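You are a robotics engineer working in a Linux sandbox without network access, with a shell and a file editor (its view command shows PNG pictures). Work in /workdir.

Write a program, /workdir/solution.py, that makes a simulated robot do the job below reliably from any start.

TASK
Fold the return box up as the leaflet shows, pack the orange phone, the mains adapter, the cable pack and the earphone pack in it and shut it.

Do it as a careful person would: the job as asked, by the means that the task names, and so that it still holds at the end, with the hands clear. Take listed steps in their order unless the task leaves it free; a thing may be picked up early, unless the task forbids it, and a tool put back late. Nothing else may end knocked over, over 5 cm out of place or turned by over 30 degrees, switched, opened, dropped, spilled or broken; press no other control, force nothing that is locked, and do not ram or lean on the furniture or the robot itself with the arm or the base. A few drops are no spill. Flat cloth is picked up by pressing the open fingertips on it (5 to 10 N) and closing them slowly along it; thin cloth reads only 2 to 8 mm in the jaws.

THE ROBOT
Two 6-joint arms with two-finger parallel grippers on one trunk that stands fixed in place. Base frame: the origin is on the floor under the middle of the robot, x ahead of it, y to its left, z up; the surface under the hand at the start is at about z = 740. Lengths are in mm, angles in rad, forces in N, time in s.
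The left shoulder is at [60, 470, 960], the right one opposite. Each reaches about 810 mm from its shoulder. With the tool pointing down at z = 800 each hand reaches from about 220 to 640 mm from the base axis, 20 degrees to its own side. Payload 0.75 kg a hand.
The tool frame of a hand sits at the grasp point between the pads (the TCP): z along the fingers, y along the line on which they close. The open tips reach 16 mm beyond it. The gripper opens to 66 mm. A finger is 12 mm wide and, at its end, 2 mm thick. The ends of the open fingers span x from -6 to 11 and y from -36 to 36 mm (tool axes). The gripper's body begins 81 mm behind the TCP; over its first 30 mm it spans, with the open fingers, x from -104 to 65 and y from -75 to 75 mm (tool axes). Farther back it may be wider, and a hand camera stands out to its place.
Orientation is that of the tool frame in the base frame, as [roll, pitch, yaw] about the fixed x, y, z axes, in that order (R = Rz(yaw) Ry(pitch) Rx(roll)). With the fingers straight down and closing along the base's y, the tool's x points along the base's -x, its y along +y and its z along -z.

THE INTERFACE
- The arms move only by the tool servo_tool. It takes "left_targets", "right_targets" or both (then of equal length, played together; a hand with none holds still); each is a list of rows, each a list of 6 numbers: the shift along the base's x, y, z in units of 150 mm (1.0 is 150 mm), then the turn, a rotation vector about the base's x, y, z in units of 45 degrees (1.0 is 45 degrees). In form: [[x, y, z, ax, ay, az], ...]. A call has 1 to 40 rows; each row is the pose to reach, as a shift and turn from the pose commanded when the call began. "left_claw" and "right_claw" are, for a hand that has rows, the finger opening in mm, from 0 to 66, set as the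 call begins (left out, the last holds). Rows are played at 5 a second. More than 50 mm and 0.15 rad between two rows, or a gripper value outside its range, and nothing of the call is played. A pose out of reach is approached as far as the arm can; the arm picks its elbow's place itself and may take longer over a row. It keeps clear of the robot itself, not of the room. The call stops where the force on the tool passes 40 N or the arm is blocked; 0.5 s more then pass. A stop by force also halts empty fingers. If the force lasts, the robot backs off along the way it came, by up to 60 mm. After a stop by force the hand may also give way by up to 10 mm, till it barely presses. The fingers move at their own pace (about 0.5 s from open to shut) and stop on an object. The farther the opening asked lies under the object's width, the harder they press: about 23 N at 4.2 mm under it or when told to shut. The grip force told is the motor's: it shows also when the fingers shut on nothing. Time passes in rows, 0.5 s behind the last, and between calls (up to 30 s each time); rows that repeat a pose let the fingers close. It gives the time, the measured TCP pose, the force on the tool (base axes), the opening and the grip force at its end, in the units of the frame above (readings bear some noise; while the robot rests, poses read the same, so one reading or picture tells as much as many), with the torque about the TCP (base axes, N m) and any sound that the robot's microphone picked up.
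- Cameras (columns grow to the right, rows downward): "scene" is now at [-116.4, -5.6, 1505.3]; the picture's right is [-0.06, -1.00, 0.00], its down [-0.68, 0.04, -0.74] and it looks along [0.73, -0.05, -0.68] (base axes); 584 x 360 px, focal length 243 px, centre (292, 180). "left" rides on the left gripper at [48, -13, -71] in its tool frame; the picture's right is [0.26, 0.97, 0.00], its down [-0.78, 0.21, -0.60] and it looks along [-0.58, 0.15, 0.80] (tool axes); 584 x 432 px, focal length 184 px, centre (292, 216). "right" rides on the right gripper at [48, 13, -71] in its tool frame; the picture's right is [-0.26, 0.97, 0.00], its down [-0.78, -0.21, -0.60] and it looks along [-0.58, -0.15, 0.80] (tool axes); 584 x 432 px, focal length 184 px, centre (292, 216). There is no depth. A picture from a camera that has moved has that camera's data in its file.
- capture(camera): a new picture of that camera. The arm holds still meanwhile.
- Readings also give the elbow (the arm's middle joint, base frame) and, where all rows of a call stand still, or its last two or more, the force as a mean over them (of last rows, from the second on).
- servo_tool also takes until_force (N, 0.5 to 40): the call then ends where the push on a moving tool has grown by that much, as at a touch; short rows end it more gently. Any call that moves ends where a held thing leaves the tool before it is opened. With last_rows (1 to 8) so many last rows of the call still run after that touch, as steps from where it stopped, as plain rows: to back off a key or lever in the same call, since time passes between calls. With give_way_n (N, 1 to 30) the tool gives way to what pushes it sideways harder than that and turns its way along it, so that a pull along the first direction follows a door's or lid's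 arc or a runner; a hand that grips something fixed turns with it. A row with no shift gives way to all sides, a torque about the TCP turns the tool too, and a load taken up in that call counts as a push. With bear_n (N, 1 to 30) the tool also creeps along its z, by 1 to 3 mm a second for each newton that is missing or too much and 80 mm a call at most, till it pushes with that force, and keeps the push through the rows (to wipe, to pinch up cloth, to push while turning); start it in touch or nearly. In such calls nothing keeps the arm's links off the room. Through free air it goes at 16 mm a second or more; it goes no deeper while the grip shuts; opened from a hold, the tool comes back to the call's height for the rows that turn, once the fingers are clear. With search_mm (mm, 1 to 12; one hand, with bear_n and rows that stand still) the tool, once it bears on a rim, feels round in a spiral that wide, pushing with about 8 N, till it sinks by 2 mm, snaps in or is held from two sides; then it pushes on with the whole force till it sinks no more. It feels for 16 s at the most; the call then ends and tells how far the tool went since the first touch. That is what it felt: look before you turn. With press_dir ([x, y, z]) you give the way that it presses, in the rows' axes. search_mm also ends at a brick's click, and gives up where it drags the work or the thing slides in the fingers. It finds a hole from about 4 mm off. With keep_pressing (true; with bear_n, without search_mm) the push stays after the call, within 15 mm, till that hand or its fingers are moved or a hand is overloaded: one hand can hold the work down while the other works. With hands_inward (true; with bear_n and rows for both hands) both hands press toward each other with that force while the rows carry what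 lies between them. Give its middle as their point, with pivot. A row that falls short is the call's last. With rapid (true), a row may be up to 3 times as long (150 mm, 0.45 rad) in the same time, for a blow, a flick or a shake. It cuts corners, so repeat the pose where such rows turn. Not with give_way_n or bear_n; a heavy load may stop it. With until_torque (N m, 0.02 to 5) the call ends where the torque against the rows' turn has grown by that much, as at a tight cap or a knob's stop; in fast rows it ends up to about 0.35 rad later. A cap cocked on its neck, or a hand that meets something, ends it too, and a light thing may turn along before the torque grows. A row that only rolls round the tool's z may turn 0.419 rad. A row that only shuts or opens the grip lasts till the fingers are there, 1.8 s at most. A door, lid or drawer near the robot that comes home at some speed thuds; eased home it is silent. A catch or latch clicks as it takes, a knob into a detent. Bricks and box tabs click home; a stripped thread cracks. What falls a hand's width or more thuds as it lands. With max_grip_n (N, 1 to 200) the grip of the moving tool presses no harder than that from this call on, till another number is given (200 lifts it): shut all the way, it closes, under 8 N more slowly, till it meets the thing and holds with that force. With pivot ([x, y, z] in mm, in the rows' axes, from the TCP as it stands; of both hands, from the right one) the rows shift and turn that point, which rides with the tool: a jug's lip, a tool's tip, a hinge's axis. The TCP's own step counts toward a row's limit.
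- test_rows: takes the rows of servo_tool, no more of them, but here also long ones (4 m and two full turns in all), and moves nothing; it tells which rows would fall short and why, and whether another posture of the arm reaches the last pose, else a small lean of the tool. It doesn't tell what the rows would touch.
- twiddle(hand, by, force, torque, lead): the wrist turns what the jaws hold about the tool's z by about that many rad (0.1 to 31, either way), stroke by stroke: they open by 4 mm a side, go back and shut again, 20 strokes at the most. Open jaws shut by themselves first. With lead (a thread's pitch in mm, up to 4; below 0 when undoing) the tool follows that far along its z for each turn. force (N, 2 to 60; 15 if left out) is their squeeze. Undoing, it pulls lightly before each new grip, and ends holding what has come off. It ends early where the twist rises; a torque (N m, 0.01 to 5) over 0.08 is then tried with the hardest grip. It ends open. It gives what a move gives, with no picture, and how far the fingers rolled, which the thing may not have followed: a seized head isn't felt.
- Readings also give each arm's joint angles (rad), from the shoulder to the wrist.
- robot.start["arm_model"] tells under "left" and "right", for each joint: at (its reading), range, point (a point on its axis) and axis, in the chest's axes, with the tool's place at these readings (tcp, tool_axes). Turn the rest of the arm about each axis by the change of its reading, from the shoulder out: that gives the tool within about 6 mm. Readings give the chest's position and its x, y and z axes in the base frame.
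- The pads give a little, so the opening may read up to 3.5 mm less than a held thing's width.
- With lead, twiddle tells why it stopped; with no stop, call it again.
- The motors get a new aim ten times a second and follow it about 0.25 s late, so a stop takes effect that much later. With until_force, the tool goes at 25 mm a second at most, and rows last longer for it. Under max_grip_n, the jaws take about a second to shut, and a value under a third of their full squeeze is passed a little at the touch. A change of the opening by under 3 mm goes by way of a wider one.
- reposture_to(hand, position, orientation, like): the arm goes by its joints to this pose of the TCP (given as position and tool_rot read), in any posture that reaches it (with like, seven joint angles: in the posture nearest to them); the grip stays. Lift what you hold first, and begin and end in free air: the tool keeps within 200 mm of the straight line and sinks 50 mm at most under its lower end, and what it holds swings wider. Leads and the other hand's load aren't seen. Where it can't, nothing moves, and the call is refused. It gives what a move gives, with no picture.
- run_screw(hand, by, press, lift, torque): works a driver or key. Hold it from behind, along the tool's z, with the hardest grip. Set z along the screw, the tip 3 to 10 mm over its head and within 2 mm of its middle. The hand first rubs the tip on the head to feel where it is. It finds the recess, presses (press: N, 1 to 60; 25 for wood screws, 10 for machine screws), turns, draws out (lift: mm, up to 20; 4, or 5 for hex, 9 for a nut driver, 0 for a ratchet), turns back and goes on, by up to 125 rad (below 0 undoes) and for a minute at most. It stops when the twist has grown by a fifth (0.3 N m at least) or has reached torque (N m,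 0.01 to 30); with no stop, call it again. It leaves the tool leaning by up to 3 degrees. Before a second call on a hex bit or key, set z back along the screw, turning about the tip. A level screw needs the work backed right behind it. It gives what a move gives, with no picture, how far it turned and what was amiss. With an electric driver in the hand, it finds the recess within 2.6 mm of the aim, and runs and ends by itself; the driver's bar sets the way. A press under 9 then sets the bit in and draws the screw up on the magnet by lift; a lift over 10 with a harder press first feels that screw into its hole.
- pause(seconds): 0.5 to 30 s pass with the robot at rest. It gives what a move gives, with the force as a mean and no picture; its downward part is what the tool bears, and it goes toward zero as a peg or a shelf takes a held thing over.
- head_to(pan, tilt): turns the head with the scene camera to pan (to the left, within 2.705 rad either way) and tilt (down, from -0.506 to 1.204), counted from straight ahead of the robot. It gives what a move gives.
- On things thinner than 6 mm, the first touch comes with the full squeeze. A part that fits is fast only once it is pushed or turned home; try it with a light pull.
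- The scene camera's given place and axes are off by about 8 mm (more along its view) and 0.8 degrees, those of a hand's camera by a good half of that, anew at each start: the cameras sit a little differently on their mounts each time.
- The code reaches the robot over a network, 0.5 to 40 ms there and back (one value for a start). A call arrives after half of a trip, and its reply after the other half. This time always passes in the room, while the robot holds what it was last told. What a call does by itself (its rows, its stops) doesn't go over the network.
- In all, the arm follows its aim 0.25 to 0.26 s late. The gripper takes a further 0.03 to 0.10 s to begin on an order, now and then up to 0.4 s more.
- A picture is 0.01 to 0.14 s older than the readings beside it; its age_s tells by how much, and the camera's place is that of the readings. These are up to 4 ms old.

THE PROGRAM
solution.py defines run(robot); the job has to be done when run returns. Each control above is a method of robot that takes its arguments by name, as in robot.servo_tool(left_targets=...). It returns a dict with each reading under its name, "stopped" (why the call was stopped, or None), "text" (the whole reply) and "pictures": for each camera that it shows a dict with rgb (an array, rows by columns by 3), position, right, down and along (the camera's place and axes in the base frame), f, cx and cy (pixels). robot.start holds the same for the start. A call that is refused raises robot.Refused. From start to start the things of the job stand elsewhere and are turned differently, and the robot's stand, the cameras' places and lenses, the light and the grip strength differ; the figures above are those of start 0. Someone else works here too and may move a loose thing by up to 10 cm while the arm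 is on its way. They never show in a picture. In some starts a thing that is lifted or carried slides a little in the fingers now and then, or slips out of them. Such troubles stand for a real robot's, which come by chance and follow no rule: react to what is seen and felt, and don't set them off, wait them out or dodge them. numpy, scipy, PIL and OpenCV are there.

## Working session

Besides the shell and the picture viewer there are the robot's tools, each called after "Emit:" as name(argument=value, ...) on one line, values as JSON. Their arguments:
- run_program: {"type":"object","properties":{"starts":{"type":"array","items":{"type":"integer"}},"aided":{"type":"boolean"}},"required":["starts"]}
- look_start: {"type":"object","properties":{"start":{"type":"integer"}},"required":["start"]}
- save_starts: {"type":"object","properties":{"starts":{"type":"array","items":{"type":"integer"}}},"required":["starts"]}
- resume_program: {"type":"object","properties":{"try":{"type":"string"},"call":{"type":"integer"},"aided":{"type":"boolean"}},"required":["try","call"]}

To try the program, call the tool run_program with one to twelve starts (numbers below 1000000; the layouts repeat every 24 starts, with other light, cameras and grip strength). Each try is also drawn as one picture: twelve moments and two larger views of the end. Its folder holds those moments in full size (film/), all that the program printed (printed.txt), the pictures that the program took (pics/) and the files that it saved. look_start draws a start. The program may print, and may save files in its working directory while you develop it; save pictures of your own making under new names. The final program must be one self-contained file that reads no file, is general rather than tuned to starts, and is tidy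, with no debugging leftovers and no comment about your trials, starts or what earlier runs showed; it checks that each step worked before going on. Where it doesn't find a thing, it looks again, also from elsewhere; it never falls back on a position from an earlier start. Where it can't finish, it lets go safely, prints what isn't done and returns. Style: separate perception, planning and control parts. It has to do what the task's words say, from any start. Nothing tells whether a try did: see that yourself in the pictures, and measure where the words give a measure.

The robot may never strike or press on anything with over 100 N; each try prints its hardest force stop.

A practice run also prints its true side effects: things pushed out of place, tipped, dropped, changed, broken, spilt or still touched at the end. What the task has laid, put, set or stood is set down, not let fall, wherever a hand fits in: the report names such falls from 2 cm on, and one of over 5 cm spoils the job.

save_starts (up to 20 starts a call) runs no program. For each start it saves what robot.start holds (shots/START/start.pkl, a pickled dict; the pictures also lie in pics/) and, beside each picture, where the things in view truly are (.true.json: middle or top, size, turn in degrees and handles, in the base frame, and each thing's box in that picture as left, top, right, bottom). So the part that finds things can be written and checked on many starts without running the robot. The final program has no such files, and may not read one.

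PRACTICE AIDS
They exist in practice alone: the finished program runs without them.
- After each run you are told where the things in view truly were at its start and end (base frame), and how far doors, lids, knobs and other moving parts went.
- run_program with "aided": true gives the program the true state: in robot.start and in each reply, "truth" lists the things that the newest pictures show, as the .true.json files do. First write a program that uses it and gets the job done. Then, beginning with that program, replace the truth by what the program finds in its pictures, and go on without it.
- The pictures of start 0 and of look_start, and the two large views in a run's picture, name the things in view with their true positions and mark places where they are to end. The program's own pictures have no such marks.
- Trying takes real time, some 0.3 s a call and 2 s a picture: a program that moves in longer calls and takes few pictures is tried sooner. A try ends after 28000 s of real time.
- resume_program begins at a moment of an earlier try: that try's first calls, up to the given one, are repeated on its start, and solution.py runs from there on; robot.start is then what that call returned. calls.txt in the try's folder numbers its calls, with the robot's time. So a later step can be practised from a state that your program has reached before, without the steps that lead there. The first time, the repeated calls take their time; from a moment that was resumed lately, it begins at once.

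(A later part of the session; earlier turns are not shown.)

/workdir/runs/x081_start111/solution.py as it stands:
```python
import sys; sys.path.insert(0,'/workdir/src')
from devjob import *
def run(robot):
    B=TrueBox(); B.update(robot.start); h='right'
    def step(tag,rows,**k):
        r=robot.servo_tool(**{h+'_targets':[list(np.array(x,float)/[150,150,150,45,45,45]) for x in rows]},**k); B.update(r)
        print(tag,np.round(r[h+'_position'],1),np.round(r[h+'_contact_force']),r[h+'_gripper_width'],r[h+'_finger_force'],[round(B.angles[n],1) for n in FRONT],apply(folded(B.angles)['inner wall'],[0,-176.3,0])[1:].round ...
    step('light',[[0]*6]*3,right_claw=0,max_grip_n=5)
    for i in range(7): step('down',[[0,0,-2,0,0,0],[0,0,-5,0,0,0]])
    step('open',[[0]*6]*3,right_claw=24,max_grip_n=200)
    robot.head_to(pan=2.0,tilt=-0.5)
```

View /workdir/v/b.png

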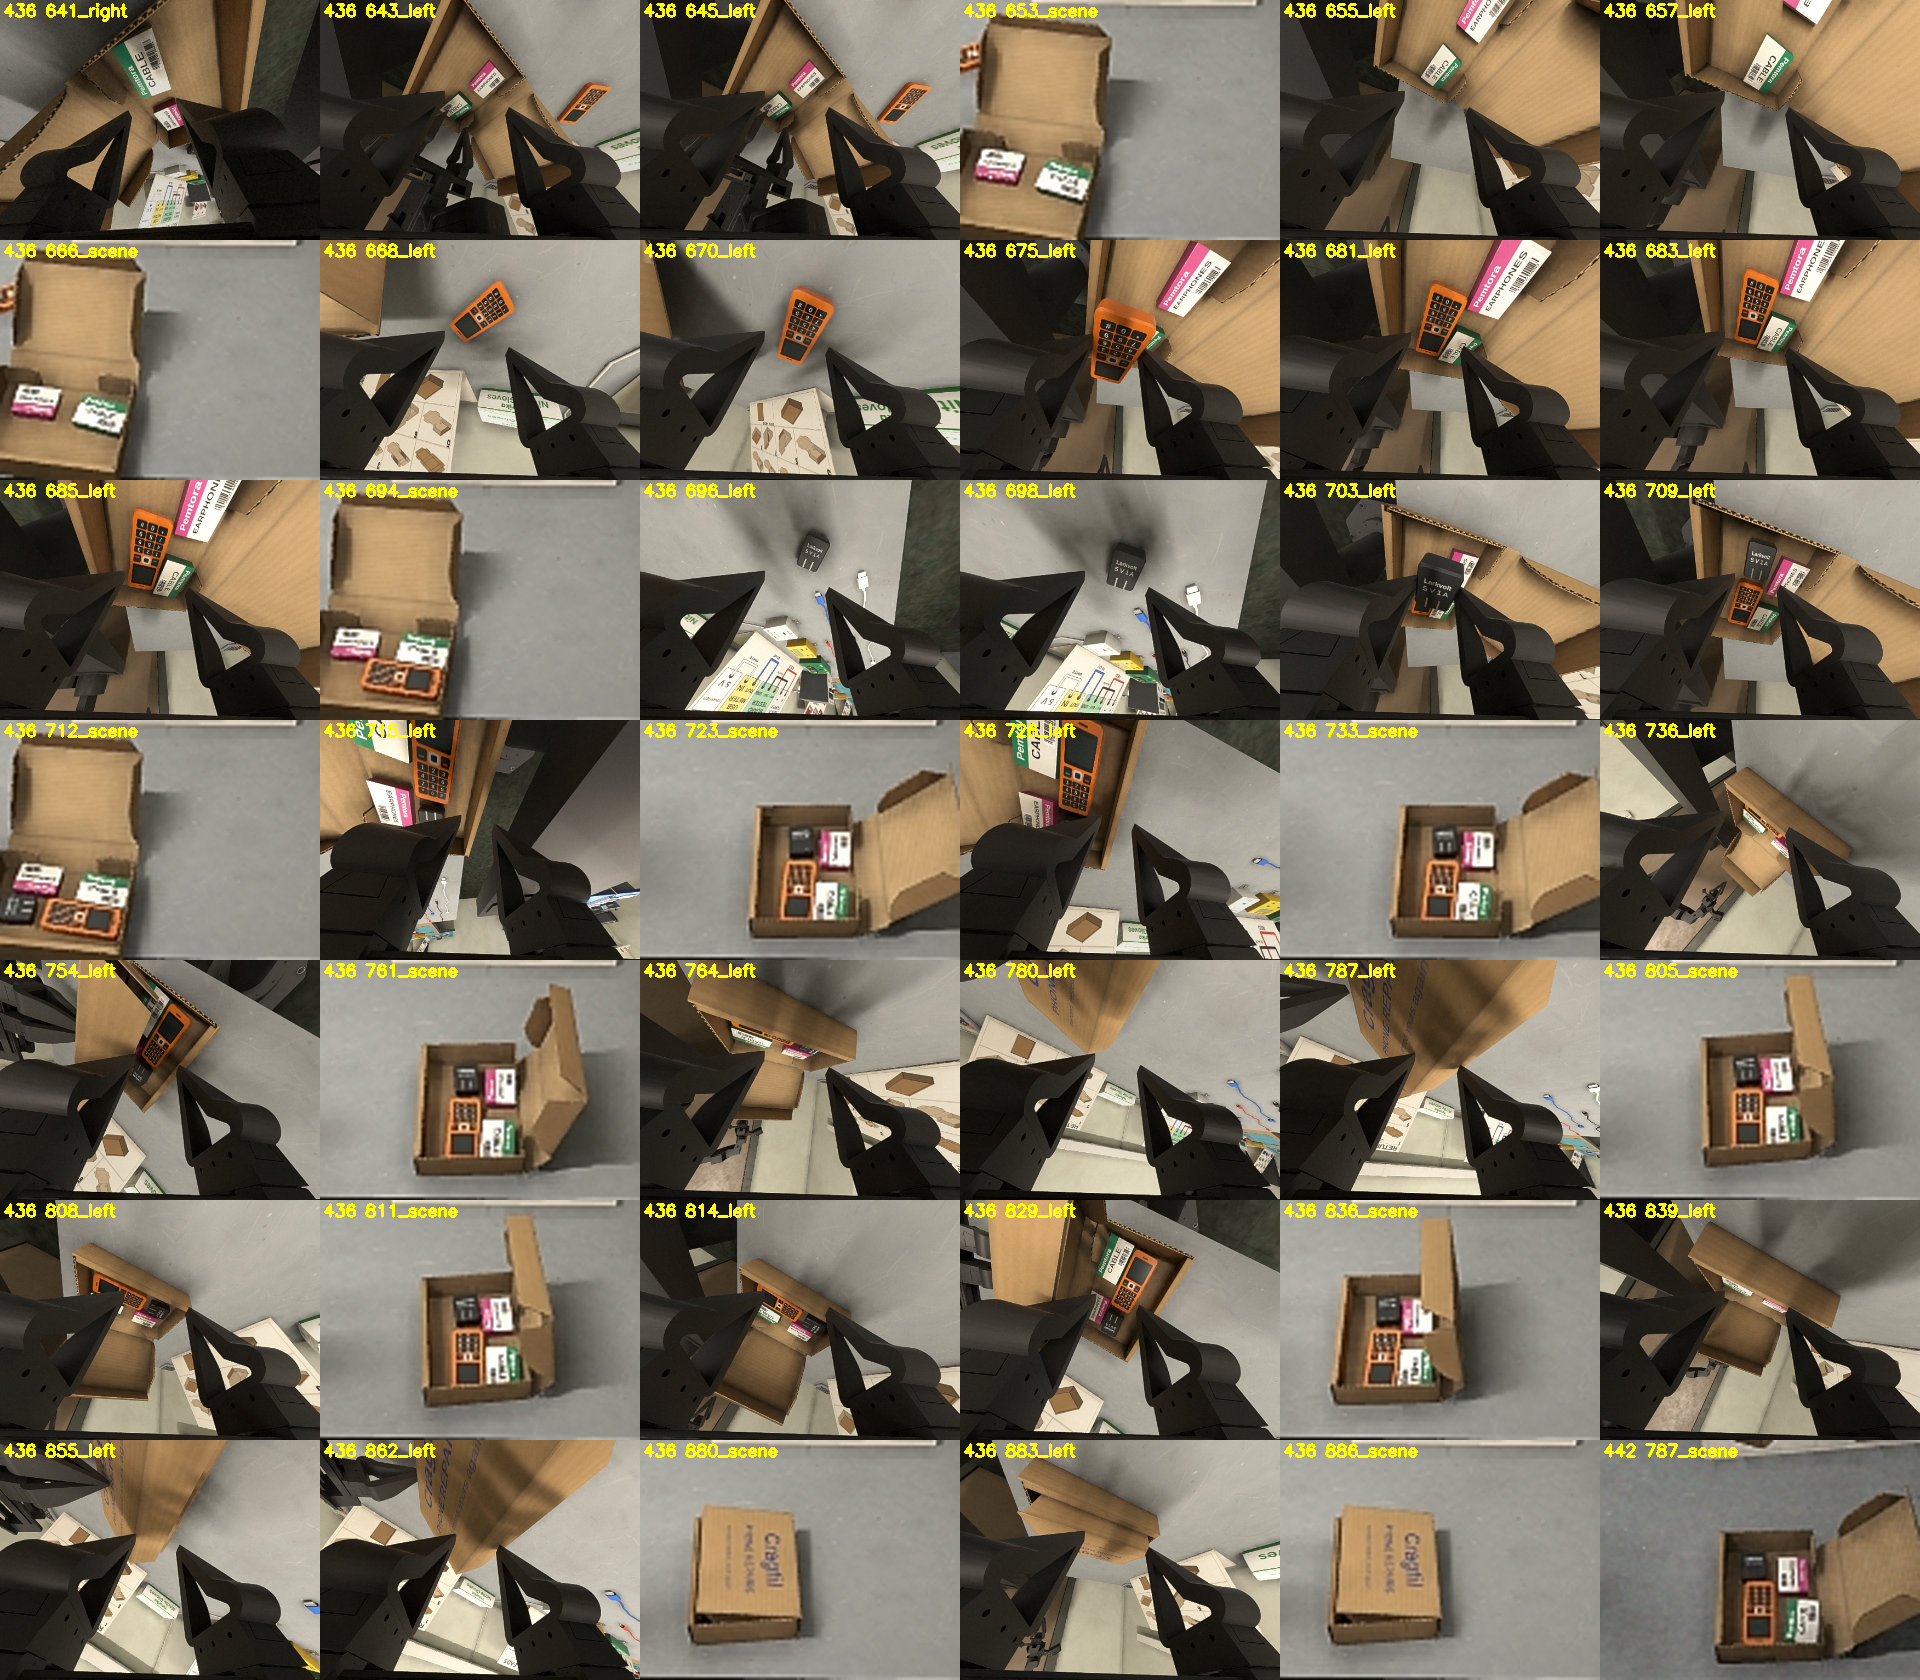

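```bash
cd /workdir && cmp solution.py fallback_114.py && echo same && python -m py_compile solution.py && echo compiles && wc -l solution.py && grep -nE "open\(|pickle|truth|imwrite|\.save\(|np\.load|json" solution.py | head; grep -nE "^(import|from) " solution.py; grep -niE "#.*(start [0-9]|try [0-9]|run [0-9]|trial|earlier run)" solution.py | head
```

```text
same
compiles
2603 solution.py
5:import re
6:from types import SimpleNamespace
8:import cv2
9:import numpy as np
10:from scipy.spatial.transform import Rotation
```

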